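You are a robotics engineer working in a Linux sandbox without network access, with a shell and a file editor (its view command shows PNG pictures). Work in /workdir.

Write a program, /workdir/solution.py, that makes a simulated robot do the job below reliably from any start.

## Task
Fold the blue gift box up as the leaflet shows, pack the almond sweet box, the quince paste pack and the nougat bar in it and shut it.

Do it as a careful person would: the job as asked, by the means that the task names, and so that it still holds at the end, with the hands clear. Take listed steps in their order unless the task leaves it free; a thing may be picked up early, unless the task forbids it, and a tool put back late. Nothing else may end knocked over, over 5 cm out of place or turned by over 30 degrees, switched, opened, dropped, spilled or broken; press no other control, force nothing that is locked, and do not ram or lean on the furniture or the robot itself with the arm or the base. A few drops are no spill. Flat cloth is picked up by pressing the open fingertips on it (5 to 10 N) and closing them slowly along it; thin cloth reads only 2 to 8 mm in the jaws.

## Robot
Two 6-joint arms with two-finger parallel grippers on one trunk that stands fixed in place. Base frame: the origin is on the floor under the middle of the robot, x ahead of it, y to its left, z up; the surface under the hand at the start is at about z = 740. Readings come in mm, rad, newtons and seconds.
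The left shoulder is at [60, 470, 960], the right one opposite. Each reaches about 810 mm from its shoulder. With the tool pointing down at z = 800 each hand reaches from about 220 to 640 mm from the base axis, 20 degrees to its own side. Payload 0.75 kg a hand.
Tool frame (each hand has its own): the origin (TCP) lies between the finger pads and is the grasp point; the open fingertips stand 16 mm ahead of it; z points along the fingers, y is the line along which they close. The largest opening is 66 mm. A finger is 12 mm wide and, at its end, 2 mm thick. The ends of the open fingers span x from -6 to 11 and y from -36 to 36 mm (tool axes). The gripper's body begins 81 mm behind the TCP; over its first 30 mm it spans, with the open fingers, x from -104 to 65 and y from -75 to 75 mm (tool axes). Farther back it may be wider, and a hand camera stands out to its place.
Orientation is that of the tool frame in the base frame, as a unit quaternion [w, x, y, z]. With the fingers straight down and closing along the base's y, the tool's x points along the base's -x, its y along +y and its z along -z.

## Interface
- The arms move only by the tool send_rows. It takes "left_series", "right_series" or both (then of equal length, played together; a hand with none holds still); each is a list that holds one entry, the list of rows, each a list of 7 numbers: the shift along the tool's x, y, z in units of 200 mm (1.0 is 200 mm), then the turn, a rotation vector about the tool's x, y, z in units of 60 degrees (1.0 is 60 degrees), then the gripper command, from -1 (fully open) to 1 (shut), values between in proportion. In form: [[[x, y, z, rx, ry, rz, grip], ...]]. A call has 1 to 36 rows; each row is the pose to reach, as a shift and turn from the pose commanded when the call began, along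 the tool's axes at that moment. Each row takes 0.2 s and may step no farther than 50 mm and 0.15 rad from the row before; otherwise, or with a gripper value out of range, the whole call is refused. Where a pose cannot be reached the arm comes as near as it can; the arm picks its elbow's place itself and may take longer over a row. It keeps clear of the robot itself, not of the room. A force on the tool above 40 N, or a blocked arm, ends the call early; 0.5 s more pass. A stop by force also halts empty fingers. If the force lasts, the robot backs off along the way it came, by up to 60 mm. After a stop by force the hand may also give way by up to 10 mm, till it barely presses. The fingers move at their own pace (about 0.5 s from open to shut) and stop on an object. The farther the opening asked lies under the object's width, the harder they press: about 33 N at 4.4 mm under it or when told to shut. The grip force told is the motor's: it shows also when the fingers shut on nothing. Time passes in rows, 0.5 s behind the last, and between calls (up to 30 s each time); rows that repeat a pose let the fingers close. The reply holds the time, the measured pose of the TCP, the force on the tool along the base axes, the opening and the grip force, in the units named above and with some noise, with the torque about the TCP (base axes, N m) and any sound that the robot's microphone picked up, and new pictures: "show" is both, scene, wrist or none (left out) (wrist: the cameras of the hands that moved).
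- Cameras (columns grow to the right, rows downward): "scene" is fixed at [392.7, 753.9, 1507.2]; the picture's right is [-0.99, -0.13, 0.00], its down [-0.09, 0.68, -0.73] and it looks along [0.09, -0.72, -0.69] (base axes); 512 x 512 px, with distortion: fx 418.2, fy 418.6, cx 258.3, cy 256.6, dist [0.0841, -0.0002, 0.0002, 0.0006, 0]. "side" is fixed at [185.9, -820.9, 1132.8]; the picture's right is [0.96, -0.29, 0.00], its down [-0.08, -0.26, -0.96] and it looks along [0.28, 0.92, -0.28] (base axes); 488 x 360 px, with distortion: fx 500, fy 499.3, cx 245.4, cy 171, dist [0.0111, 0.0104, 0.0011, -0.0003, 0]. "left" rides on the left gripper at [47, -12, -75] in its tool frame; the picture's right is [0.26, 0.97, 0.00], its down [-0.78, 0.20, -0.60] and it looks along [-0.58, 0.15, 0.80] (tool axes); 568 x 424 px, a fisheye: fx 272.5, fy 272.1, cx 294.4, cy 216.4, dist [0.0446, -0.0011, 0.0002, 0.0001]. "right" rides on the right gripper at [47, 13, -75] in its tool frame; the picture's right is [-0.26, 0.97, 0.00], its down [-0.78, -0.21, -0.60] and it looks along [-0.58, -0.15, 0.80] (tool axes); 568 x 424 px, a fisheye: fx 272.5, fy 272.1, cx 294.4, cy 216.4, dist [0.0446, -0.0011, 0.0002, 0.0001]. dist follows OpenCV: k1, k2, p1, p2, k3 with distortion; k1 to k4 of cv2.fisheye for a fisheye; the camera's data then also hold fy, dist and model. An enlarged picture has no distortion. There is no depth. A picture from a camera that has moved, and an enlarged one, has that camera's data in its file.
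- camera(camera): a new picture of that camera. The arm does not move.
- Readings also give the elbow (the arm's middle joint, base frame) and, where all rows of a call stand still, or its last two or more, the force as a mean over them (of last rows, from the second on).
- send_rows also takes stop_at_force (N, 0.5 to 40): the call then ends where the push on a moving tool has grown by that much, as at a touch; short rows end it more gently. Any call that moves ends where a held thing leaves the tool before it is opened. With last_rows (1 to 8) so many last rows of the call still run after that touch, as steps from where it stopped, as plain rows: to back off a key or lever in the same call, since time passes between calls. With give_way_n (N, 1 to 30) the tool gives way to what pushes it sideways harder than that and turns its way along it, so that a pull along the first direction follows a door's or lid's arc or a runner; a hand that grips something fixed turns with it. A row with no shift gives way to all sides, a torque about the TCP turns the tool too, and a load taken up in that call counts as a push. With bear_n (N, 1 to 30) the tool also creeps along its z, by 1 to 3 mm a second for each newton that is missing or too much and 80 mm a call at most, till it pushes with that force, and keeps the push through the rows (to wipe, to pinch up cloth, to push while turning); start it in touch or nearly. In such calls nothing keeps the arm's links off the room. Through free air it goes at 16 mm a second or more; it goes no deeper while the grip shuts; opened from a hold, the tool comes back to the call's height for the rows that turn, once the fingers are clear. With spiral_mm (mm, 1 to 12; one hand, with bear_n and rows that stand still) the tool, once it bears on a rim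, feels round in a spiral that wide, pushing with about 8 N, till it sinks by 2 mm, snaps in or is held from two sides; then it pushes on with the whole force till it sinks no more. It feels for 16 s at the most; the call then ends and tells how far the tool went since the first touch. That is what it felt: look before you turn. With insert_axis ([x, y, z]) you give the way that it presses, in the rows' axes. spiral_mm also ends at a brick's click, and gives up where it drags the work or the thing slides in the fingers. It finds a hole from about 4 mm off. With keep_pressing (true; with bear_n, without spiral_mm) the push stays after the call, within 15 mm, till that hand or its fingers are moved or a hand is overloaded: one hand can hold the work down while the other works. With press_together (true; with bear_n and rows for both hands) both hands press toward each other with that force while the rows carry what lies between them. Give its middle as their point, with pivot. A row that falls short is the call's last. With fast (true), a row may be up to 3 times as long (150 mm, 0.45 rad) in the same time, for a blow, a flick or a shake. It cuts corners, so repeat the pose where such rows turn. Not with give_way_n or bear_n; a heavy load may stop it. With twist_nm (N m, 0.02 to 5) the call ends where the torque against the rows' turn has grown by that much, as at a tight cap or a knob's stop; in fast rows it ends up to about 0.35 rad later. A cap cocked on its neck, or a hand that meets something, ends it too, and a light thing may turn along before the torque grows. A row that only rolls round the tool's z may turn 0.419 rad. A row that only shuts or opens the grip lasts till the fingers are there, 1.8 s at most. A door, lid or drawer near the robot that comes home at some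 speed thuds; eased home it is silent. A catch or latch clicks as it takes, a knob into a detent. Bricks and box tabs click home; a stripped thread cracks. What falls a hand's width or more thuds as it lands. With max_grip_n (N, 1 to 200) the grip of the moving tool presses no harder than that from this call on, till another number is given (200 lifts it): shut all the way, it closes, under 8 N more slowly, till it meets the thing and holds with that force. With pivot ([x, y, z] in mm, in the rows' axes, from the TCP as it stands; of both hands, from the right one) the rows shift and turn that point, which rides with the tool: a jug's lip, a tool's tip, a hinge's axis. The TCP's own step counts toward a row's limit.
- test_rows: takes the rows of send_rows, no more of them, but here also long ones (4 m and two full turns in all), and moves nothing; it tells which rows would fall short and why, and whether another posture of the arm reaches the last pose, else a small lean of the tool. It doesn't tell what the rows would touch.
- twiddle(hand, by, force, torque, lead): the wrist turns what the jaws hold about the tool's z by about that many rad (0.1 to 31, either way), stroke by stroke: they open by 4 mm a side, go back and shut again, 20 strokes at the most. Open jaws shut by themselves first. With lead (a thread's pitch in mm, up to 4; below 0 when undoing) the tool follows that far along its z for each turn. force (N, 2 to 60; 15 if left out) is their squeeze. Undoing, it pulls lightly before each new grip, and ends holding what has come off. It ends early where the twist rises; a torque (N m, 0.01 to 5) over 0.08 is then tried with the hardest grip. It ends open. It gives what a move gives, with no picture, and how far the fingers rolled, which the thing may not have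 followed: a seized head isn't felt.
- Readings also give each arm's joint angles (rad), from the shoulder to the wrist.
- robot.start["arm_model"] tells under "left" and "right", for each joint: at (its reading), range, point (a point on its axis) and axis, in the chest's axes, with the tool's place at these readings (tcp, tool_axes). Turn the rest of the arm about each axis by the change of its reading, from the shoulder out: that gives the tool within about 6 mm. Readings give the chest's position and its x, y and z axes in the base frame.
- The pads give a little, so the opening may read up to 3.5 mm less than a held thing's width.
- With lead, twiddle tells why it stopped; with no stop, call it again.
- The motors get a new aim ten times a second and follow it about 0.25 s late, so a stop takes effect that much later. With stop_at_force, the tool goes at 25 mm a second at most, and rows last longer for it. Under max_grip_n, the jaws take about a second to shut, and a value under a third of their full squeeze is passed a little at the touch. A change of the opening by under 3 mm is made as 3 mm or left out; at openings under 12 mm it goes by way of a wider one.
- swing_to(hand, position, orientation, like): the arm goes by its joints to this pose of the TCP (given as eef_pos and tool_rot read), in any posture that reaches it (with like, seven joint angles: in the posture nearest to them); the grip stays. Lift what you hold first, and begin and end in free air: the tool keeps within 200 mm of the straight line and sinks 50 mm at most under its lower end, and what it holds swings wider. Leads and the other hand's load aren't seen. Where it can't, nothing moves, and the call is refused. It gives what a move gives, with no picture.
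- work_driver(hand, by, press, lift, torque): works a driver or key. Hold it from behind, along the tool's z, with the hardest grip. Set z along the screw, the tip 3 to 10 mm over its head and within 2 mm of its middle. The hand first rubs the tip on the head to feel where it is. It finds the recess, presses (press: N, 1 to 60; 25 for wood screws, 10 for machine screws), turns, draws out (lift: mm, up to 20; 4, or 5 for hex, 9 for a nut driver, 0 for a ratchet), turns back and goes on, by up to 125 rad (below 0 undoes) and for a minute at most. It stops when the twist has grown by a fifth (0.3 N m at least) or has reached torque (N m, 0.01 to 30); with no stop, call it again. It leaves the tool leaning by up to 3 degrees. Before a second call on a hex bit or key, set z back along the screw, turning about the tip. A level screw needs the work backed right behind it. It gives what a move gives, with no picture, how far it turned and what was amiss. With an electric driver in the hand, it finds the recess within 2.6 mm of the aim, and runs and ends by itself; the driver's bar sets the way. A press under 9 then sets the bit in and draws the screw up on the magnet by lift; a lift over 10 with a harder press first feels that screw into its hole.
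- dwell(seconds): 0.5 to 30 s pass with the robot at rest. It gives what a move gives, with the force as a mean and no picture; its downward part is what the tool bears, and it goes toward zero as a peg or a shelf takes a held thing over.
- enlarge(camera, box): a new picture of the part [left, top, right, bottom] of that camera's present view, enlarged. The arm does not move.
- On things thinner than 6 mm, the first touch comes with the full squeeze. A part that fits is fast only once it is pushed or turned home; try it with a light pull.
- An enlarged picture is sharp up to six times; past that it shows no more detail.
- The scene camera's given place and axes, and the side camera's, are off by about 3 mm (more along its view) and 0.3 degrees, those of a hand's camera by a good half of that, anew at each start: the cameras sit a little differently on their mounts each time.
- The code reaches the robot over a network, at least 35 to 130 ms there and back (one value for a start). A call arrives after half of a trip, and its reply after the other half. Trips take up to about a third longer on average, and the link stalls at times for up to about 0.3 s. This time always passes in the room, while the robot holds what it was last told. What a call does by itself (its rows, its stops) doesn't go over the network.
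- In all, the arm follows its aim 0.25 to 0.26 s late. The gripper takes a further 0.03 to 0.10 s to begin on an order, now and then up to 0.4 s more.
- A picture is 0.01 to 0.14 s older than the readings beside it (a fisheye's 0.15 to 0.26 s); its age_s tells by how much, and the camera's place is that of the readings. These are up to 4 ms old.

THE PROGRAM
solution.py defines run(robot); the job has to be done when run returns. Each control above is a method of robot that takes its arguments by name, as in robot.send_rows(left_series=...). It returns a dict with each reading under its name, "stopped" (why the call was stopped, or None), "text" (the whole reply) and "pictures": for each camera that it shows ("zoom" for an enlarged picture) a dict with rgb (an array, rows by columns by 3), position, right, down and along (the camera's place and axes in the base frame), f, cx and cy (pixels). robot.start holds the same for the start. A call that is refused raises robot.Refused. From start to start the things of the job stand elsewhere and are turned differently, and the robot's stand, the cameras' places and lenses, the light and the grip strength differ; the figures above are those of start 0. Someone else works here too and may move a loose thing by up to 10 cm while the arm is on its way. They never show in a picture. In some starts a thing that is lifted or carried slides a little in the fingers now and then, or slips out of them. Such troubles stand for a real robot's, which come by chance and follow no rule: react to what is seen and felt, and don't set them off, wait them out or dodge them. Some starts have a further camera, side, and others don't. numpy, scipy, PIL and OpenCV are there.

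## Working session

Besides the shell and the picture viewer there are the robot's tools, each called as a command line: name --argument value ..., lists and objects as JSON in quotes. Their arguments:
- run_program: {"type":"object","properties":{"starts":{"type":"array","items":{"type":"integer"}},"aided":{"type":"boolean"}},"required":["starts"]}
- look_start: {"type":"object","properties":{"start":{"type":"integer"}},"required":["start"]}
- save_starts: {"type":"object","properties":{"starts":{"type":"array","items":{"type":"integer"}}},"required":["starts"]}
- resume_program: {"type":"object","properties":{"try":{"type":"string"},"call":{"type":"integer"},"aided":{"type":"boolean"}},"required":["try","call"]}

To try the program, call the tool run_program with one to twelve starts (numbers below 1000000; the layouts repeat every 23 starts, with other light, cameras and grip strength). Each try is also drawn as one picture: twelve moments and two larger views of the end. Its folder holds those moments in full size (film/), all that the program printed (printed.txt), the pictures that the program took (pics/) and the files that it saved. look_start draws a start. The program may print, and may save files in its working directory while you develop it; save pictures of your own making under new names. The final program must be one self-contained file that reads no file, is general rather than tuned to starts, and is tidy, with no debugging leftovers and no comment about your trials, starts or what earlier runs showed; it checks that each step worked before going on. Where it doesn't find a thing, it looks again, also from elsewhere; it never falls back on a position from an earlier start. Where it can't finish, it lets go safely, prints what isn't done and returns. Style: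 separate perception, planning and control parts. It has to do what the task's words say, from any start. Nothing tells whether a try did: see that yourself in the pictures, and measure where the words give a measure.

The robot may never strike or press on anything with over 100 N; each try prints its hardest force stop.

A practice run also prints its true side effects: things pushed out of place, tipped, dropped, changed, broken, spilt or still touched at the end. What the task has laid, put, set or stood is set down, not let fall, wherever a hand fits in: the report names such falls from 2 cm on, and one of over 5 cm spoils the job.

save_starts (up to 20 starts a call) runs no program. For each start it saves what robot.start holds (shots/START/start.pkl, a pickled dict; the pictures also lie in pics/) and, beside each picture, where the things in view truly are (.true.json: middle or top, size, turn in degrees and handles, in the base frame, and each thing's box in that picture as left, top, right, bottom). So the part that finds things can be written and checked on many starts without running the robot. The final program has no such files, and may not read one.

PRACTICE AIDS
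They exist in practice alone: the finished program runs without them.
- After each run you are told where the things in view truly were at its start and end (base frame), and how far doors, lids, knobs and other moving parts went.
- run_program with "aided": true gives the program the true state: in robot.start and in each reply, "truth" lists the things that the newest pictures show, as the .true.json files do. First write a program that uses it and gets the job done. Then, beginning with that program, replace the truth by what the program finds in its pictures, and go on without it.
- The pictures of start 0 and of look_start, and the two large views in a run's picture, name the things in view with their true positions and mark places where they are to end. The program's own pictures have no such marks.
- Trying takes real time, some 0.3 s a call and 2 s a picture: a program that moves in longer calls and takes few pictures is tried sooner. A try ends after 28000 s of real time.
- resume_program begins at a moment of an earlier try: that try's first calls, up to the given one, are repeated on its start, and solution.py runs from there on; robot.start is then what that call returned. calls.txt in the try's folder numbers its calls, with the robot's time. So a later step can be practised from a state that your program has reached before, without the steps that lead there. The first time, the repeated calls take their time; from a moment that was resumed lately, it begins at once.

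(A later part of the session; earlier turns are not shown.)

```bash
cd /workdir; cat src/job.py
```

```text
# ---------------------------------------------------------------- control: the single steps
SETTING_TIME = 10.0  # for which a crease is held overbent, so that it keeps more of the bend


class Steps(Hands):
    """Each step notes the angles that it is going to leave as soon as it is at the panel."""

    def survey(self):
        """Finds the blank, and calibrates both hands on it. Returns whether all views agree."""
        views = []
        for arm in (self.left, self.right):
            self.park(arm.other)
            found = 0
            for index in range(len(SURVEY[arm.name])):
                self.fly(arm, survey_view(arm.name, index, self.box))
                picture = arm.look()
                seen, weight, share = fit_blank(picture, spot_blank(picture)[0])
                if share > 0.6:
                    views.append((picture, seen, weight))
                    found += 1
                    if len(views) == 1:
                        self.box = levelled(picture.pose @ seen)
            if found < 4:
                return False
        self.park(self.right)
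        self.box, misfits = calibrate({"left": self.left, "right": self.right}, views)
        note("views", len(views), np.array(misfits), self.box[:2, 3], yaw_of(self.box))
        return np.sort(misfits)[-2] < 7

    def pry(self, name):
        """Lifts a flat panel's edge: one fingertip stands on the crease, the other presses on the
        cut edge, and the hand tilts."""
        arm, wide = self.left, min(FULL_GAP, PRYING[name][1] + 5)

        def pose(angle, gap):
            return self.box @ prying(name, wide, angle, gap)

        self.approach(arm, raised(pose(-2.3, wide), 60), raised(pose(-2.3, wide), 8), wide)
        self.angles[name] = 21
        arm.settle()
        push = arm.bear(pose(-2.3, wide), 25)
        arm.move(pose(-2.3, wide - 4.5), gap=0, push=-push * EZ, stay=6, max_grip_n=9)
        gap = arm.gap
        for start, stop, step, more in ((-2.3, 15, 4, 2), (15, 53, 6, 4), (53, 22, 6, -2)):
            arm.move([pose(a, gap) for a in sweep(start, stop, step=step)], push=-(push + more) * EZ)
        arm.move([pose(22, FULL_GAP)] * 2, gap=FULL_GAP, push=[-push / 2 * EZ, -3 * EZ], max_grip_n=200)
        self.lift_off(arm)

    def raise_front(self):
        arm, at = self.right, self.box @ crease("front", {}, 30)

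        def through(force, *keys):
            way = sweep(*keys)
            arm.move([at @ lifting(*key, flip=-1) for key in way], step=9, gap=way[:, 3],
                     push=[at[:3, :3] @ turn(-EY, a)[:3, :3] @ [0, 0, force] for a in way[:, 1]])

        self.hold_down(self.left, pressing([38, 0, CARD], 25, 0, 90))
        start = at @ lifting(70, 4, 38, flip=-1)
        self.approach(arm, raised(start, 10), start, FULL_GAP)
        self.angles.update({"front": 90, "left front ear": -40, "right front ear": -40})
        arm.settle()
        through(0, (70, 4, 38, 66), (51, 5, 38, 66))
        through(2, (51, 5, 38, 66), (48, 45, 42, 66), (48, 100, 42, 40), (48, 136, 45, 26))
        through(9, (48, 136, 45, 26), (48, 152, 45, 26))
        self.link.wait(1.5 * SETTING_TIME)
        through(0, (48, 148, 45, 26), (50, 75, 42, 40), (90, 70, 42, 40))
        self.park(arm)

    def take_lid(self):
        """Slips a finger under the tuck flap, and on under the lid."""
        arm, gap = self.left, 56
        at = self.box @ crease("tuck", {}, 0)
        self.approach(arm, raised(at @ lifting(66, 4, 50, gap), 10), at @ lifting(66, 4, 50, gap), gap)
        arm.settle()
        arm.move(at @ lifting(42, 5, 50, gap), step=5)
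        arm.move(self.box @ under_tuck(15, 22, gap), step=8)
        arm.move([self.box @ under_tuck(tuck, 76, gap) for tuck in (15, 0)], step=8)
        arm.move([self.box @ lid_grip(12, 25) @ frame(pos=[0, 1.5 - g / 2, 0]) for g in (42, 28, 14, 3)],
                 gap=[42, 28, 14, 0], stay=3)
        if not 1 < arm.gap < 6:
            raise Mishap("the jaws have not shut on the lid")

    def raise_back(self):
        """Stands the back wall up by the lid."""
        arm, out = self.left, self.box[:3, 0]

        def through(*keys):
            """Keys are (back wall's angle, lid's slope, pull along the lid, push across the wall, push down)."""
            way = sweep(*keys)
            arm.move([self.box @ lid_grip(b, s) for b, s in way[:, :2]], step=10,
                     push=[pull * (cd(s) * out + sd(s) * EZ) + push * (cd(b) * EZ - sd(b) * out) - down * EZ
                           for b, s, pull, push, down in way])

        keys = [(12, 25, 0, 0, 0), (35, 35, 3, 1.5, 0), (55, 35, 3, 2, 0), (60, 22, 2, 2, 0), (88, 42, 0, 2.5, 5),
                (102, 56, 0, 1.5, 8)]
        self.hold_down(self.right, pressing([10, 25, CARD], 28, 145, 0))
        back, slope = self.angles["back"], self.angles["back"] + self.angles["lid"]
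        if slope < 20 and back < 20:
            self.take_lid()
        else:
            self.approach(arm, self.box @ lid_grip(back, slope, 185), self.box @ lid_grip(back, slope), 50)
            arm.jaws(0, rows=4)
            keys = [(back, slope, 0, 0, 0)] + [key for key in keys if key[0] > min(back, 100)]
        self.angles.update({"back": 90, "lid": -28, "tuck": 11, "left back ear": -40, "right back ear": -40})
        through(*keys)
        self.let_go()
        through(keys[-1], (112, 68, 0, 0.5, 8), (135, 90, 0, 0, 6))
        through((135, 90, 0, 0, 6), (150, 103, 0, 0, 18))
        self.link.wait(1.5 * SETTING_TIME)
        through((150, 103, 0, 0, 4), (125, 97, 0, 0, 1), (88, 62, 0, 0, 1))
        arm.jaws(30)
        arm.move(self.box @ lid_grip(88, 62, 185), step=20)

    def hold_for(self, side):
        """The right hand holds the box while the left one builds that side."""
        if side == "right":
            self.hold_down(self.right, pressing([-10, 64, CARD], 38, 92, 25))
        else:
            self.hold_front(self.right, 25, 12)

    def fold_ear(self, side, wall, to=148):
        arm, name, wall_angle = self.left, f"{side} {wall} ear", np.clip(self.angles[wall], 80, 88)

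        def pose(angle):
            return self.box @ behind_ear(side, wall, wall_angle, angle)[0]

        self.hold_for(side)
        stops = (-62, 10, 45, 90, to)
        self.approach(arm, drawn_back(pose(stops[0]), 100), pose(stops[0]), behind_ear(side, wall, 90, stops[0])[1])
        self.angles[name] = 88
        for way in (sweep(a, b, step=10) for a, b in zip(stops, stops[1:])):
            arm.move([pose(a) for a in way], gap=[behind_ear(side, wall, 90, a)[1] for a in way], step=9)
        self.link.wait(SETTING_TIME)
        aside = frame(pos=SIDE[side] * 20 * self.box[:3, 1]) @ pose(105)
        arm.move([pose(a) for a in sweep(to, 105, step=15)] + [aside], step=15)
        self.lift_off(arm, 60)

    def expect_flap(self, side, outer, rim, inner):
        self.angles.update({f"{side} outer": outer, f"{side} rim": rim, f"{side} inner": inner})

    def lift_flap(self, side):
        """Bends the outer wall up from under the inner one, so that the flap stays off the table."""
        arm = self.left

        def through(*keys, step=7, speed=12):
            way = sweep(*keys, step=step)
            arm.move([self.box @ under_flap(side, *key) for key in way], gap=way[:, 5], step=speed)

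        self.hold_for(side)
        start = [self.box @ astride(side, x, z, 45, 66) for x, z in ((142, 15), (138, 4), (113, 4))]
        self.approach(arm, start[0], start[1], FULL_GAP)
        self.expect_flap(side, 40, 5, 26)
        arm.settle()
        arm.move(start[2], step=6)
        through((0, 0, 15, 20, 45, 66), (30, 8, 28, 20, 45, 66))
        through((30, 8, 28, 20, 45, 66), (60, 15, 35, 22, 40, 66), (90, 22, 42, 24, 30, 50))
        through((90, 22, 42, 24, 30, 50), (35, 5, 25, 22, 45, 66), (25, 0, 10, -15, 45, 66), step=12, speed=20)

    def crease_rim(self, side):
        """Pushes the flap upright by the corner between rim and inner wall, and presses the rim down.

        Without this, the inner wall's crease takes nearly the whole turn and the tabs stay too high.
        """
        arm = self.left

        def pose(*key):
            return self.box @ butting(side, *key)

        self.hold_for(side)
        self.approach(arm, pose(100, 42, 60), pose(75, 38, 60), 0)
        self.expect_flap(side, 52, 48, 26)
        arm.move([pose(*key) for key in sweep((75, 38, 60), (48, 46, 60), (30, 60, 58), (10, 68.5, 56))], step=10)
        arm.settle()
        keys = [(1.2, 70.8, 50), (-0.5, 70.8, 42), (-2.3, 70.2, 32), (-4, 68.2, 18), (-4.5, 65, 0)]
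        arm.move([pose(*key) for key in keys], step=3,
                 push=[force * pose(*key)[:3, 2] for key, force in zip(keys, (4, 10, 15, 17, 17))])
        self.link.wait(SETTING_TIME / 2)
        arm.move([arm.goal, pose(0, 75, 0), pose(25, 85, 10), pose(70, 90, 30)], step=15)

    def roll_flap(self, side):
        """One finger stands the outer wall up, the other turns the inner wall down into the box.

        The jaws close low and without pressing down, lest the tabs jam on the floor. Then they slide
        down the wall in a light pinch, which draws the tabs into their slots.
        """
        arm = self.left

        def through(*keys, step):
            way = sweep(*keys, step=step)
            arm.move([self.box @ astride(side, *key) for key in way], gap=way[:, 3], step=10)

        self.hold_for(side)
        self.fly(arm, self.box @ astride(side, 100, 25, 65, 66), gap=FULL_GAP)
        self.expect_flap(side, 90, 85, 95)
        through((100, 25, 65, 66), (58, 37, 65, 66), (16, 43, 65, 66), (4, 50, 40, 58), (2.5, 55, 15, 54),
                (2.5, 53, 0, 50), step=6)
        through((2.5, 53, 0, 50), (2.5, 54, 0, 24), (2.5, 44, 0, 22), (2.5, 38, 0, 24), (2.5, 17, 0, 35), step=4)
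        through((2.5, 17, 0, 35), (3.5, 18, -3, 24), (4.5, 20, -5, 14), step=4)
        arm.move(self.box @ astride(side, 2.5, 20, -2, 10), gap=0, stay=5, max_grip_n=9)
        note("   pinch", arm.gap)
        arm.move([self.box @ astride(side, 2.5, z, -2, 10) for z in (17, 10)], push=[-12 * EZ, -16 * EZ], step=3, stay=1)
        note("   down", apply(inv(self.box) @ arm.pose, TIP * EZ), arm.force)
        arm.move([self.box @ astride(side, x, z, 0, 26) for x, z in [(10, 14)] * 3 + [(10, 78), (45, 120)]], gap=26,
                 max_grip_n=200)

    def press_rim(self, side):
        """Presses the tabs home."""
        arm = self.left
        over, on = (self.box @ butting(side, -3.5, z, -8, 180) for z in (78, 65))
        self.hold_for(side)
        self.fly(arm, over, gap=0)
        arm.settle(1)
        arm.bear(on, 26)
        self.pressed.add(side)
        arm.move([on, raised(over, 6)])

    def start_wing(self, arm):
        """Bends a wing part of the way in the jaws: a mere push would only swing the lid."""
        lid, name = self.angles["lid"], f"{arm.name} wing"
        now = (lid, self.angles[name])
        self.take(arm, wing_grip(arm.name, *now), gap=60)
        self.angles.update({"lid": -22, name: 52})
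        arm.move([self.box @ wing_grip(arm.name, *key) for key in sweep(now, (-18, now[1] + 15), (-16, 96))])
        self.link.wait(SETTING_TIME / 2)
        arm.move([self.box @ wing_grip(arm.name, *key) for key in sweep((-16, 96), (-22, 52))])
        self.release(arm, 55)

    def fold_wing(self, arm, to):
        """One finger turns the wing forwards while the other goes behind the lid; they pinch it."""
        lid, name, pinch = self.angles["lid"], f"{arm.name} wing", 4.5 + 42 * sd(to)

        def through(*keys, step=7):
            way = sweep(*keys, step=step)
            arm.move([self.box @ behind_wing(arm.name, *key) for key in way], gap=way[:, 4], step=12)

        start = (lid - 3, min(self.angles[name] - 28, 50), 36, 0, 60)
        pose = self.box @ behind_wing(arm.name, *start)
        self.approach(arm, drawn_back(pose, 40), pose, 50)
        self.angles[name] = 88
        through(start, (lid, 60, 35, 0, 66), (lid, 90, 34, 0, 66))
        through((lid, 90, 34, 0, 66), (lid, 125, 38, 0, 50))
        through((lid, 125, 38, 0, 50), (lid + 2, 145, 42, 0, 34), (lid + 4, to, 42, 0, pinch))
        self.link.wait(SETTING_TIME)
        through((lid + 4, to, 42, 0, pinch), (lid + 4, 125, 44, 0, 60), (lid + 2, 90, 44, 0, 66),
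                (lid + 2, 60, 52, 0, 66), step=14)
        arm.move(drawn_back(arm.goal, 50))

    def fold_tuck(self):
        arm, now = self.left, (self.angles["lid"], self.angles["tuck"])
        self.hold_front(self.right)
        self.take(arm, tuck_grip(*now), gap=FULL_GAP)
        self.angles.update(lid=-22, tuck=48)
        arm.move([self.box @ tuck_grip(*key) for key in sweep(now, (-22, 104))])
        arm.move([self.box @ tuck_grip(*key) for key in sweep((-22, 104), (-22, 52), step=10)])
        self.release(arm, 60)

    def shut_lid(self):
        """Pinches the corner between lid and tuck, leads the tuck in, and presses the lid down.

        The tuck is bent while the lid is still upright: later, the push on it would slide the box.
        """
        arm = self.left

        def through(pose, *keys, **options):
            way = sweep(*keys, step=5)
            arm.move([self.box @ pose(*key[:-1]) for key in way], gap=way[:, -2], step=10,
                     push=[key[-1] * self.box[:3, :3] @ [sd(key[0]), 0, -cd(key[0])] for key in way], **options)

        self.make_room(arm)
        lid, tuck = self.angles["lid"], self.angles["tuck"]
        start, at = (lid - 4, tuck - 14, np.interp(lid, [-34, -18, 10, 55], [12, -10, -14, 0]), 60, 0), max(lid + 8, 14)
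        bent, lean = (max(lid + 14, -14) if lid < 0 else lid + 2, max(68, tuck), -10, 60, 2), at - 31
        pose = self.box @ on_tuck(*start[:-1])
        self.approach(arm, raised(pose, 30), pose, 60)
        self.angles.update(lid=90, tuck=90)
        through(on_tuck, start, bent)
        through(on_tuck, bent, (max(at - 9, lid + 3), 85, lean + 3, 60, 3))
        through(on_tuck, (max(at - 9, lid + 3), 85, lean + 3, 60, 3), (at - 2, 105, lean + 3, 48, 5))
        through(on_tuck, (at - 2, 105, lean + 3, 48, 5), (at, 117, lean, 40, 6), stay=3, max_grip_n=10)
        through(on_lid, (at, lean, 40, 6), (max(at, 45), max(lean, 14), 40, 4))
        through(on_lid, (max(at, 45), max(lean, 14), 40, 4), (max(at, 58), max(lean, 26), 40, 3))
        through(on_lid, (max(at, 58), max(lean, 26), 40, 3), (68, 33, 40, 2))
        through(on_lid, (68, 33, 40, 2), (70, 22, 66, 0), max_grip_n=200)
        through(on_lid, (70, 22, 66, 0), (93, 12, 66, 0))
        arm.move(arm.goal, push=-6 * EZ)
        self.link.wait(SETTING_TIME)
        arm.move(raised(arm.goal, 50))

    def find(self, name):
        """Where an item lies: in the box, on the board or on the table."""
        arm, size = self.right, ITEMS[name].size
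        for picture in self.pictures:
            score, place = spot_item(picture, name, raised(self.box, CARD), 70)
            if score > 0.48 and lies_in(self.box, place):
                return place
        for x, y in SEARCH:
            self.fly(arm, search_view(x, y), gap=FULL_GAP)
            picture = arm.look()
            score, place = max((spot_item(picture, name, raised(on_table(x, y, 0), height), 200)
                                for height in (BOARD_HEIGHT, 0)), key=lambda found: found[0])
            note("   far", name[0], "%.2f" % score)
            if score > 0.45 and not lies_in(self.box, place):
                self.fly(arm, drawn_back(picking(arm.chain, place, size), 65), gap=size[1] + 18)
                place = locate_item(arm.look(), name, [place], 110)
                if place is not None:
                    return place
        raise Mishap(f"the {name} is not to be seen")

    def pick(self, name, place):
        """Grips an item and lifts it. Returns the hand's pose for putting it back."""
        arm, size = self.right, ITEMS[name].size
        grip = picking(arm.chain, place, size)
        self.fly(arm, drawn_back(grip, 60), then=[drawn_back(grip, 24)])
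        found = locate_item(arm.look(), name, [place], 20)
        if found is None or np.linalg.norm((found - place)[:3, 3]) > 8:
            raise Mishap(f"the {name} has been moved")
        grip = found @ inv(place) @ grip
        arm.move(grip, step=12)
        arm.settle()
        arm.jaws(0, rows=7, max_grip_n=6.5)
        if not self.holds(name):
            raise Mishap(f"the jaws have not shut on the {name}")
        arm.move(raised(grip, 60), carrying=True)
        return grip

    def holds(self, name):
        return abs(self.right.gap - ITEMS[name].size[1] + 1) < 6

    def put_in(self, name):
        """Sets the held item down in the box, allowing for the way it lies in the fingers."""
        arm, size = self.right, ITEMS[name].size
        held = inv(item_grip(size))
        goal = self.box @ setting_down(name, held, self.contents)
        self.fly(arm, raised(goal, 100), then=[raised(goal, 72)], carrying=True)
        picture = arm.look()
        pose = locate_item(picture, name, [picture.tool @ turn(EY, a, 12 * EZ) @ held for a in (0, 12, -12, 24, -24)],
                           25, (0, 180), tilting=8)
        if pose is None or not self.holds(name):
            raise Mishap(f"the {name} has slipped")
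        held = inv(picture.tool) @ pose
        self.glance(arm, [apply(pose, item_corners(name, 4))])
        goal = self.box @ setting_down(name, held, self.contents)
        arm.move(raised(goal, 66), carrying=True)
        arm.move(raised(goal, 20), step=15, carrying=True)
        arm.settle(1)
        arm.move(goal, step=7, stay=1)
        arm.jaws(size[1] + 5, max_grip_n=200)
        arm.move([drawn_back(goal, 25), raised(drawn_back(goal, 25), 45)], step=15)
        return locate_item(arm.look(), name, [frame(pos=(goal @ held)[:3, 3] * [1, 1, 0] + (TABLE_Z + CARD) * EZ)
                                              @ turn(EZ, yaw_of(self.box))], 25, tilting=5)

    def put_back(self, name, grip):
        arm = self.right
        arm.move(raised(arm.goal, max(0, 130 - arm.height)))
        self.fly(arm, raised(grip, 90), then=[raised(grip, 20)])
        arm.move(raised(grip, 2), step=7, stay=1)
        arm.jaws(ITEMS[name].size[1] + 18, max_grip_n=200)

    def pack(self, name):
        self.make_room(self.right)
        place = self.find(name)
        if not lies_in(self.box, place):
            grip = self.pick(name, place)
            try:
                place = self.put_in(name)
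            except Mishap:
                if self.holds(name) and self.right.asked_gap == 0:
                    self.put_back(name, grip)
                raise
        if place is not None and lies_in(self.box, place):
            self.contents[name] = inv(self.box) @ place
        self.park(self.right)


# ---------------------------------------------------------------- the job
TRIES = 5


class Job(Steps):
    def attempt(self, what, station, step, done):
        """Does a step at a station, and looks; again if it is not done."""
        for _ in range(TRIES):
            if done():
                return
            try:
                self.bring(station)
                step()
                self.look()
            except Mishap as mishap:
                print(f"Trying to {what}: {mishap}")
                self.withdraw()
                self.look()
        if not done():
            raise Trouble(f"could not {what}")

    def bend(self, name, least, station, step):
        self.attempt(f"fold the panel '{name}'", station, step, lambda: self.angles[name] > least)

    def find_blank(self):
        if not any(self.survey() for _ in range(TRIES)):
            raise Trouble("the flat box is not to be seen")
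        self.look()

    def lift_edges(self):
        for name, station in (("left inner", "flaps"), ("right inner", "flaps"), ("front", "ends"), ("tuck", "ends")):
            self.bend(name, 11, station, lambda: self.pry(name))

    def raise_walls(self):
        self.bend("front", 76, "ends", self.raise_front)
        self.bend("back", 76, "back", self.raise_back)

    def build_side(self, side):
        outer, rim, inner = (f"{side} {part}" for part in ("outer", "rim", "inner"))

        def curl():
            return self.angles[rim] + self.angles[inner]

        for wall in ("back", "front"):
            self.bend(f"{side} {wall} ear", 70, side, lambda: self.fold_ear(side, wall))
        self.bend(outer, 25, side, lambda: self.lift_flap(side))
        self.attempt(f"crease the {side} wall's rim", side, lambda: self.crease_rim(side), lambda: curl() > 50)
        clicks = self.link.clicks
        self.attempt(f"roll the {side} inner wall in", side, lambda: self.roll_flap(side),
                     lambda: self.angles[outer] > 78 and curl() > 155)
        self.attempt(f"press the {side} tabs home", side, lambda: self.press_rim(side),
                     lambda: side in self.pressed and self.link.clicks > clicks)
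        built = dict.fromkeys((outer, rim, inner, f"{side} front ear", f"{side} back ear", "front", "back"), 90.0)
        self.locked.update(built)
        self.angles.update(built)
        self.seen.update(built)

    def pack_items(self):
        for name in ITEMS:
            self.attempt(f"pack the {name}", "packing", lambda: self.pack(name), lambda: name in self.contents)

    def fold_lid_flaps(self):
        def wing(arm):
            name = f"{arm.name} wing"
            self.hold_front(arm.other)
            if self.angles[name] < 35:
                self.start_wing(arm)
            self.fold_wing(arm, 162 if self.seen[name] < 65 else 166)
            if arm is self.right:
                self.park(arm)

        self.bend("right wing", 78, "lid", lambda: wing(self.right))
        self.bend("tuck", 35, "lid", self.fold_tuck)
        self.bend("left wing", 78, "lid", lambda: wing(self.left))

    def shut(self):
        self.bend("lid", 84, "lid", self.shut_lid)

    def stages(self):
        return [("find the flat box", self.find_blank),
                ("lift the edges of its flaps", self.lift_edges),
                ("raise its front and back walls", self.raise_walls),
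                ("build its right side", lambda: self.build_side("right")),
                ("build its left side", lambda: self.build_side("left")),
                ("pack the sweets", self.pack_items),
                ("fold the lid's wings and tuck flap", self.fold_lid_flaps),
                ("shut the lid", self.shut)]


def run(robot):
    job = Job(robot)
    stages = job.stages()
    for index, (_, stage) in enumerate(stages):
        try:
            stage()
        except (Mishap, Trouble) as trouble:
            job.give_up()
            print(f"Stopped: {trouble}. Not done: {', '.join(what for what, _ in stages[index:])}.")
            return
    job.clear_hands()
    print("The box is folded, packed and shut.")
```

```bash
cd /workdir; cat src/plan.py
```

```text
# ---------------------------------------------------------------- planning
# Hand poses are worked out in the box frame for the left hand, and mirrored for the right.
MIRROR = np.diag([1.0, -1.0, 1.0, 1.0])


def for_hand(hand, pose):
    return pose if hand == "left" else MIRROR @ pose @ MIRROR


def tool_at(tip, z, y, across=0.0):
    """The pose with the fingers' ends at tip, or the point that far along the tool's y from them."""
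    axes = aim(z, y)
    return frame(axes, np.asarray(tip, float) - axes @ [0, across, TIP])


def touching(spot, z, y):
    """The pose of shut fingers whose lowest corner is at spot."""
    axes = aim(z, y)
    corner = [TIP_MIDDLE - 6 * np.clip(5 * axes[2, 0], -1, 1), -1.5 * np.clip(5 * axes[2, 1], -1, 1), TIP]
    return frame(axes, np.asarray(spot, float) - axes @ corner)


def leaning(out, back=0.0):
    """The way the fingers point when the hand leans outwards, and towards the lid."""
    return unit([-np.tan(np.radians(back)), -np.tan(np.radians(out)), -1])


def rolled(out, back, roll):
    """Tool axes for a leaning hand; roll 0 closes across the box, its camera on the near side."""
    return aim(leaning(out, back), [-sd(roll), cd(roll), 0])


def viewing(axes, target, distance):
    """The pose with these tool axes from which the camera sees target clear of the fingers."""
    return frame(axes, np.asarray(target, float) - axes @ (distance * unit([-0.36, 0.1, 0.93]) + [47, -12, -75]))


def parked(hand):
    return for_hand(hand, frame(rolled(0, 0, 0), [300, 400, 1040]))


# (lean outwards, lean away from the robot, roll, distance) of the views that calibrate a hand.
SURVEY = {"left": [(0, 0, 0, 300), (35, 0, 0, 210), (30, 20, -50, 220), (0, -25, -90, 210),
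                   (0, -20, 20, 220), (40, 0, 90, 230), (10, -10, 110, 200)],
          "right": [(30, 0, 0, 260), (45, 0, 10, 210), (40, 10, -50, 230), (15, -20, -90, 210),
                    (30, -25, 20, 220), (45, 0, 90, 230), (30, -15, 95, 210)]}


def survey_view(hand, index, box):
    y = np.clip(box[1, 3] + 20, 140, 220) if hand == "left" else -np.clip(box[1, 3] - 80, 20, 110)
    *axes, distance = SURVEY[hand][index]
    return for_hand(hand, viewing(rolled(*axes), [380, y, TABLE_Z], distance))


def box_views(chain, other, box, angles):
    """Poses from which the left hand sees the whole box, clear of the other hand at its pose."""
    points = box_points(box, angles)
    middle = (points.min(0) + points.max(0)) / 2
    distance = 150 + 0.72 * np.linalg.norm(points - middle, axis=1).max()
    for out, back, roll in ((0, 0, 0), (38, 0, 0), (5, 10, -75), (25, -15, 60)):
        options = [viewing(rolled(out + more, back + away, roll), middle, distance)
                   for away in (0, 10, 20, -12) for more in (0, 10, 20)]
        yield max(options, key=lambda pose: min(ease(chain, pose), room(pose, other) / 4, 10))


# Where the box has to stand for each part of the work, as (x, y, yaw), after the places on the way there.
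STATIONS = {"flaps": [(345, 265, 0)],
            "ends": [(345, 265, 30), (380, 160, 90)],
            "back": [(385, 105, 90)],
            "right": [(368, 218, 158)],
            "left": [(410, 225, 150), (425, 215, 90), (410, 190, 30), (400, 135, -14)],
            "packing": [(335, 110, 50)],
            "lid": [(340, 104, -12)]}
# Points over the part of the table where the board with the sweets stands.
BOARD_SIDE = np.array([(x, y, TABLE_Z + 35) for x in range(280, 640, 30) for y in range(-400, 30, 30)])


def way_to(station, box):
    *via, goal = STATIONS[station]
    yaw = wrap(yaw_of(box) - 70) + 70
    return [on_table(*place) for place in via if (yaw - place[2]) * (place[2] - goal[2]) > 0] + [on_table(*goal)]


def crease(name, angles, along):
    """A frame on a panel's crease: x the way the unfolded panel lies, z its parent's inner side."""
    parent, point, axis, _ = PANELS[name]
    return fold(angles)[parent] @ frame(np.column_stack([np.cross(EZ, axis), -axis, EZ]), point + along * np.abs(axis))


# For the panels that are pried up: the place along the crease, the panel's length, and which finger is outside.
PRYING = {"left inner": (0, 62, 1), "right inner": (0, 62, -1), "front": (30, 62.8, -1), "tuck": (0, 56.4, 1)}


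def prying(name, wide, angle, gap):
    """Jaws that were opened so wide across a panel, tilted about the inner finger's end."""
    along, length, flip = PRYING[name]
    foot = np.array([length + 4.5 - wide, 0, CARD / 2])
    upright = tool_at(foot, -EZ, flip * EX, -flip * gap / 2) @ frame(pos=[-TIP_MIDDLE, 0, 0])
    return crease(name, {}, along) @ turn(-EY, angle, foot) @ upright


def lifting(radius, angle, lean, gap=FULL_GAP, flip=1):
    """In a crease frame: the outer finger's end under the panel, which stands at that angle."""
    tip = radius * np.array([cd(angle), 0, sd(angle)]) + CARD / 2 * np.array([sd(angle), 0, -cd(angle)])
    pose = tool_at(tip, [-sd(lean), 0, -cd(lean)], flip * np.array([cd(lean), 0, -sd(lean)]), flip * gap / 2)
    return pose @ frame(pos=[6 * np.clip(5 * pose[2, 0], -1, 1) - TIP_MIDDLE, 0, 0])


def raised(pose, by):
    return frame(pos=by * EZ) @ pose


def drawn_back(pose, by):
    return pose @ frame(pos=-by * EZ)


def pressing(spot, lean, towards, roll):
    """Shut fingers on spot, the hand leaning towards one azimuth and its camera at another."""
    z = -np.array([sd(lean) * cd(towards), sd(lean) * sd(towards), cd(lean)])
    return touching(spot, z, np.cross(z, [cd(roll), sd(roll), 0]))


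def dragging(chain, spot):
    """Shut fingers on a spot of the table, leaning towards their shoulder the more the farther it is."""
    x, y, _ = chain.points[0] - spot
    azimuth = np.degrees(np.arctan2(y, x))
    return pressing(spot, np.interp(np.hypot(x, y), [330, 480, 730], [0, 8, 46]), azimuth, azimuth)


def drag_spots(chains, way):
    """Where the left and the right fingertips stand on the flat blank to slide it along a way."""
    def merit(spots):
        poses = [[dragging(chain, spot) for chain, spot in zip(chains, apply(place, spots))]
                 for place in way[::4] + way[-1:]]
        return min(min(*map(ease, chains, pair), room(*pair) / 4) for pair in poses)

    return max((np.array([(*left, CARD), (*right, CARD)]) for left in ((112, 74), (170, 90))
                for right in ((-46, -73), (-5, -110), (35, -135))), key=merit)


def place_from(spots, points):
    """The blank's place when two spots of it are at these points."""
    (x0, y0, _), (x1, y1, _) = spots[0] - spots[1], points[0] - points[1]
    turned = turn(EZ, np.degrees(np.arctan2(y1, x1) - np.arctan2(y0, x0)))
    return levelled(frame(pos=np.mean(points, 0) - apply(turned, spots.mean(0))) @ turned)


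def gripping(name, angles, spot, along, flip=1):
    """The jaws on both faces of a panel: their ends at spot of the blank, pointing along it."""
    pose = tool_at([*spot, CARD / 2], [*along, 0], flip * EZ) @ frame(pos=[-TIP_MIDDLE, 0, 0])
    return fold(angles)[name] @ pose


def lid_grip(back, slope, depth=90):
    return gripping("lid", {"back": back, "lid": slope - back}, (120 + depth, 0), (-1, 0), -1)


def under_tuck(tuck, depth, gap):
    """Open jaws, the lower finger so far under the tuck flap of the slightly lifted lid."""
    grip = gripping("tuck", {"back": 12, "lid": 13, "tuck": tuck}, (286.4 - depth, 0), (-1, 0), -1)
    return grip @ frame(pos=[0, 1.5 - gap / 2, 0])


def sweep(*keys, step=7):
    """Values from the first tuple through the others, none changing by more than step."""
    keys = np.array(keys, float).reshape(len(keys), -1)
    parts = [np.linspace(a, b, int(np.abs(b - a).max() / step) + 2)[1:] for a, b in zip(keys, keys[1:])]
    return np.squeeze(np.vstack(parts), axis=1) if keys.shape[1] == 1 else np.vstack(parts)


# Balls (x, y, z, radius in the tool frame) that cover a hand with its jaws at any opening.
HAND_BALLS = np.array([(2, y, 6, 14) for y in (-30, -10, 10, 30)] + [(0, y, -40, 34) for y in (-34, 0, 34)]
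                      + [(0, y, -84, 28) for y in (-58, -20, 20, 58)] + [(46, 0, -84, 28), (-98, 0, -112, 40)]
                      + [(0, 0, z, 40) for z in (-130, -170, -210)], float)


def room(pose, other):
    """The distance between two hands."""
    a, b, radii = apply(pose, HAND_BALLS[:, :3]), apply(other, HAND_BALLS[:, :3]), HAND_BALLS[:, 3]
    return (np.linalg.norm(a[:, None] - b, axis=2) - radii[:, None] - radii).min()


def box_points(box, angles):
    """Points along the edges of all panels."""
    folded = fold(angles)
    return np.vstack([apply(box @ folded[name], [[*p, 0] for p, _ in edge_points(outline, 16)])
                      for name, (_, _, _, outline) in PANELS.items()])


def headroom(pose, obstacles, margin=18):
    """The least height of the TCP, over that place and with those axes, at which the hand is clear."""
    balls, radii = apply(pose, HAND_BALLS[:, :3]), HAND_BALLS[:, 3:] + margin
    spare = radii ** 2 - ((balls[:, None, :2] - obstacles[:, :2]) ** 2).sum(2)
    tops = np.where(spare > 0, obstacles[:, 2] + np.sqrt(np.abs(spare)), TABLE_Z + radii)
    return pose[2, 3] + (tops - balls[:, 2:]).max()


def arched(way, obstacles):
    """The way, raised where it has to be, so that it rises once and comes down once."""
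    need = np.array([max(pose[2, 3], headroom(pose, obstacles)) for pose in way])
    need = np.maximum(need, np.maximum(np.r_[need[1:], 0], np.r_[0, need[:-1]]) - 15)
    heights = np.minimum(np.maximum.accumulate(need), np.maximum.accumulate(need[::-1])[::-1])
    return [raised(pose, height - pose[2, 3]) for pose, height in zip(way, heights)]


def at_side(side, pose):
    """In the box frame: a pose that is given in a side wall's crease frame."""
    return for_hand(side, crease("left outer", {}, -5) @ pose)


def astride(side, x, z, lean, gap):
    """Open jaws across a side wall, the outer finger's end at (x, z) of its crease frame.

    On the left side the wrist's range asks for the hand turned half round. It then has to lean
    away from the lid as it comes upright.
    """
    pose = tool_at([x, 0, z], [-sd(lean), 0, -cd(lean)], [-cd(lean), 0, sd(lean)], -gap / 2)
    if side == "left":
        tilt = np.interp(lean, [15, 50], [22, 0])
        pose = frame(pos=-0.55 * tilt * EY) @ pose @ turn(EZ, 180) @ turn(EY, -tilt, TIP * EZ)
    return at_side(side, pose @ frame(pos=[-TIP_MIDDLE, 0, 0]))


def under_flap(side, outer, rim, inner, depth, lean, gap):
    """The outer finger's end under the inner wall, so far from its edge."""
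    folded = fold({"left outer": outer, "left rim": rim, "left inner": inner})["left inner"]
    x, _, z = apply(inv(crease("left outer", {}, 0)) @ folded, [0, 220 - depth, 0])
    return astride(side, x, z, lean, gap)


# For each ear, keys of: its angle, the place of the touch (out from the crease, height on the wall),
# the hand's lean (outwards, towards the front), its roll and its opening. A high touch would tip
# the wall inwards until the ear jams on the card below. The back ears differ in the way the hand
# rolls to clear the lid, for the sake of the wrist's range.
BACK_EAR = [(-62, 60, 5, 50, -3, 0, 66), (-54, 50, 5, 51, -3, 0, 66), (-40, 46, 5, 51, -4, 0, 66), (0, 46, 5, 48, -8, 0, 66), (30, 44, 9, 41, -2, 0, 46)]
FRONT_EAR = [(-62, 50, 5, 45, 10, 0, 60), (-40, 45, 5, 45, 10, 0, 56), (0, 46, 5, 45, 10, 0, 40),
             (30, 44, 8, 42, 5, 0, 34), (60, 41, 16, 42, 2, 0, 28), (85, 40, 19, 42, 0, 0, 22),
             (105, 40, 18, 45, -5, 0, 0), (150, 40, 18, 48, -12, 0, 0)]
EAR_PUSH = {"right front": FRONT_EAR, "left front": FRONT_EAR,
            "right back": BACK_EAR + [(60, 40, 17, 42, 5, 0, 30), (85, 39, 21, 42, 15, 0, 20),
                                      (105, 38, 20, 38, 26, 20, 0), (150, 39, 18, 30, 25, 90, 0)],
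            "left back": BACK_EAR + [(60, 40, 17, 42, 5, -5, 30), (85, 39, 21, 43, 15, -25, 16),
                                     (105, 38, 20, 44, 21, -45, 0), (150, 39, 18, 44, 24, -55, 0)]}


def behind_ear(side, wall, wall_angle, angle):
    """The pose and opening with one fingertip low on the outer face of an ear at that angle."""
    name, end, keys = f"left {wall} ear", 1 if wall == "back" else -1, np.array(EAR_PUSH[f"{side} {wall}"])
    radius, height, out, forward, roll, gap = (np.interp(angle, keys[:, 0], column) for column in keys.T[1:])
    ear, z = fold({wall: wall_angle, name: angle})[name], leaning(out, -forward)
    axes = aim(z, np.cross(z, EY)) @ rot_of(np.radians(roll) * EZ)
    towards = ear[:3, 2] @ axes - np.interp(angle, [20, 70], [1, 0]) * axes[2]
    corner = [TIP_MIDDLE + np.clip(18 * towards[0], -6, 6), end * np.sign(axes[0, 1]) * gap / 2, TIP]
    return for_hand(side, frame(axes, apply(ear, [end * (56.5 + height), 85 + radius, 0]) - axes @ corner)), gap


def butting(side, x, z, lean, roll=None):
    """Shut fingers with the middle of their flat ends at (x, z) of a side wall's crease frame,
    the ends lying across the crease."""
    roll = np.interp(lean, [20, 60], [-20, 0]) if roll is None else roll
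    pose = tool_at([x, 0, z], [-sd(lean), 0, -cd(lean)], -EY) @ turn(EZ, roll)
    return at_side(side, pose @ frame(pos=[-TIP_MIDDLE, 0, 0]))


def front_grip(hand, v=-22):
    """The jaws on the front wall from above, the hand leaning to its own side."""
    return for_hand(hand, tool_at([-56.5, v, 43], leaning(33), -EX) @ frame(pos=[-TIP_MIDDLE, 0, 0]))


def side_grip():
    """The jaws on the finished right wall, from above."""
    return for_hand("right", tool_at([-5, 85, 30], -EZ, -EY) @ frame(pos=[-TIP_MIDDLE, 0, 0]))


def tuck_grip(lid, tuck):
    """The jaws on the left corner of the tuck flap."""
    inwards = -np.array([cd(55), sd(55)])
    return gripping("tuck", {"back": 89, "lid": lid, "tuck": tuck}, (262.4, 49) + 16 * inwards, inwards)


def wing_grip(hand, lid, angle, rise=46):
    folded = {"back": 89, "lid": lid, "left wing": angle}
    return for_hand(hand, gripping("left wing", folded, (178, 100), (-sd(rise), -cd(rise)), -1))


def behind_wing(hand, lid, angle, radius, behind, gap, rise=26):
    """The front fingertip on the outer face of that hand's wing; the hand stands out to the side,
    so many degrees behind the lid's plane and risen along it."""
    folded = fold({"back": 89, "lid": lid, "left wing": angle})
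    z = -folded["lid"][:3, :3] @ [sd(rise), cd(rise) * cd(behind), -cd(rise) * sd(behind)]
    y = -folded["lid"][:3, :3] @ [0, sd(behind), cd(behind)]
    pose = tool_at(apply(folded["left wing"], [186, 77.5 + radius, 0]), z, y, -gap / 2)
    return for_hand(hand, pose @ frame(pos=[-TIP_MIDDLE, 0, 0]))


def over_lid(spot, finger, lean, gap):
    """Open jaws over the lid's front edge, leaning to the front: the rear (1) or the front (-1)
    fingertip at spot."""
    pose = tool_at(spot, [sd(lean), 0, -cd(lean)], EX, finger * gap / 2)
    return pose @ turn(EY, np.interp(lean, [-8, 12], [-22, 0]), TIP * EZ) @ frame(pos=[-TIP_MIDDLE, 0, 0])


def on_tuck(lid, tuck, lean, gap):
    return over_lid(apply(fold({"back": 89, "lid": lid, "tuck": tuck})["tuck"], [266, -12, 0]), -1, lean, gap)


def on_lid(lid, lean, gap):
    return over_lid(apply(fold({"back": 89, "lid": lid})["lid"], [194, -12, 0]), 1, lean, gap)


BOARD_HEIGHT = 12.0
# The parts of the table that are searched for an item, one after the other.
SEARCH = [(450, -210), (560, -210), (340, -210), (500, -30), (450, -380), (340, -40), (620, -120), (260, -300)]


def search_view(x, y):
    return for_hand("right", viewing(rolled(20 * (y > -100), 0, 0), [x, -y, TABLE_Z + 25], 280))


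def item_grip(size):
    """The jaws on the long sides of an item, in its frame (under its middle, x along it)."""
    return tool_at([8, 0, size[2] - 11], [sd(24), 0, -cd(24)], EY) @ frame(pos=[-TIP_MIDDLE, 0, 0])


def ease(chain, pose):
    """How far an arm at this pose is from its limits, from a straight wrist and from its stand (degrees)."""
    q = chain.posture(pose)
    if not chain.reaches(pose, q):
        return -90
    limits = np.degrees(np.minimum(q - chain.range[:, 0], chain.range[:, 1] - q))
    stand = (apply(pose, HAND_BALLS[:, :3])[:, 0] - HAND_BALLS[:, 3]).min() - 170
    return min(*limits, np.degrees(q[4]) - 14, stand / 2)


def picking(chain, place, size):
    """The hand's pose for an item: from one end or the other, tilted sideways as little as will do."""
    def merit(option):
        return min(ease(chain, option[1]), ease(chain, raised(option[1], 60)), 7) - abs(option[0]) / 4

    return max(((tilt, place @ turn(EZ, end) @ turn(EX, tilt, [0, 0, size[2] - 10]) @ item_grip(size))
                for end in (0, 180) for tilt in (0, 5, -5, 10, -10, 15, -15, 22, -22)), key=merit)[1]


# Where each item lies across the box, and how far over what is under it it is released.
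PACKED = {"almond sweet box": (-39.5, 1.5), "quince paste pack": (42, 1.5), "nougat bar": (2.5, 5)}


def lies_in(box, place):
    return (np.abs(apply(inv(box), place[:3, 3])[:2]) < (56, 80)).all()


def setting_down(name, held, contents):
    """The hand's pose in the box frame for releasing an item that has the pose held in the tool frame.

    Near a side wall the item is tilted, so that the fingers clear the wall.
    """
    size, (v, height) = ITEMS[name].size, PACKED[name]
    tilt = np.sign(v) * np.interp(abs(v) + size[1] / 2, [46, 64], [0, 16])
    place = frame(pos=[1, v, 0]) @ turn(EX, tilt, [0, -np.sign(v) * size[1] / 2, 0])
    usual, level = place @ item_grip(size), place @ inv(held)
    pose = blend(usual, level, min(1, 0.17 / (1e-6 + np.linalg.norm(vec_of(usual[:3, :3].T @ level[:3, :3])))))
    corners = apply(pose @ held, item_corners(name))
    floor = max([CARD] + [apply(other, item_corners(key))[:, 2].max() for key, other in contents.items()
                          if abs(other[1, 3] - v) < (size[1] + ITEMS[key].size[1]) / 2 - 4])
    shift = apply(place, item_corners(name)).mean(0) - corners.mean(0)
    return frame(pos=[*shift[:2], floor + height - corners[:, 2].min()]) @ pose
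```

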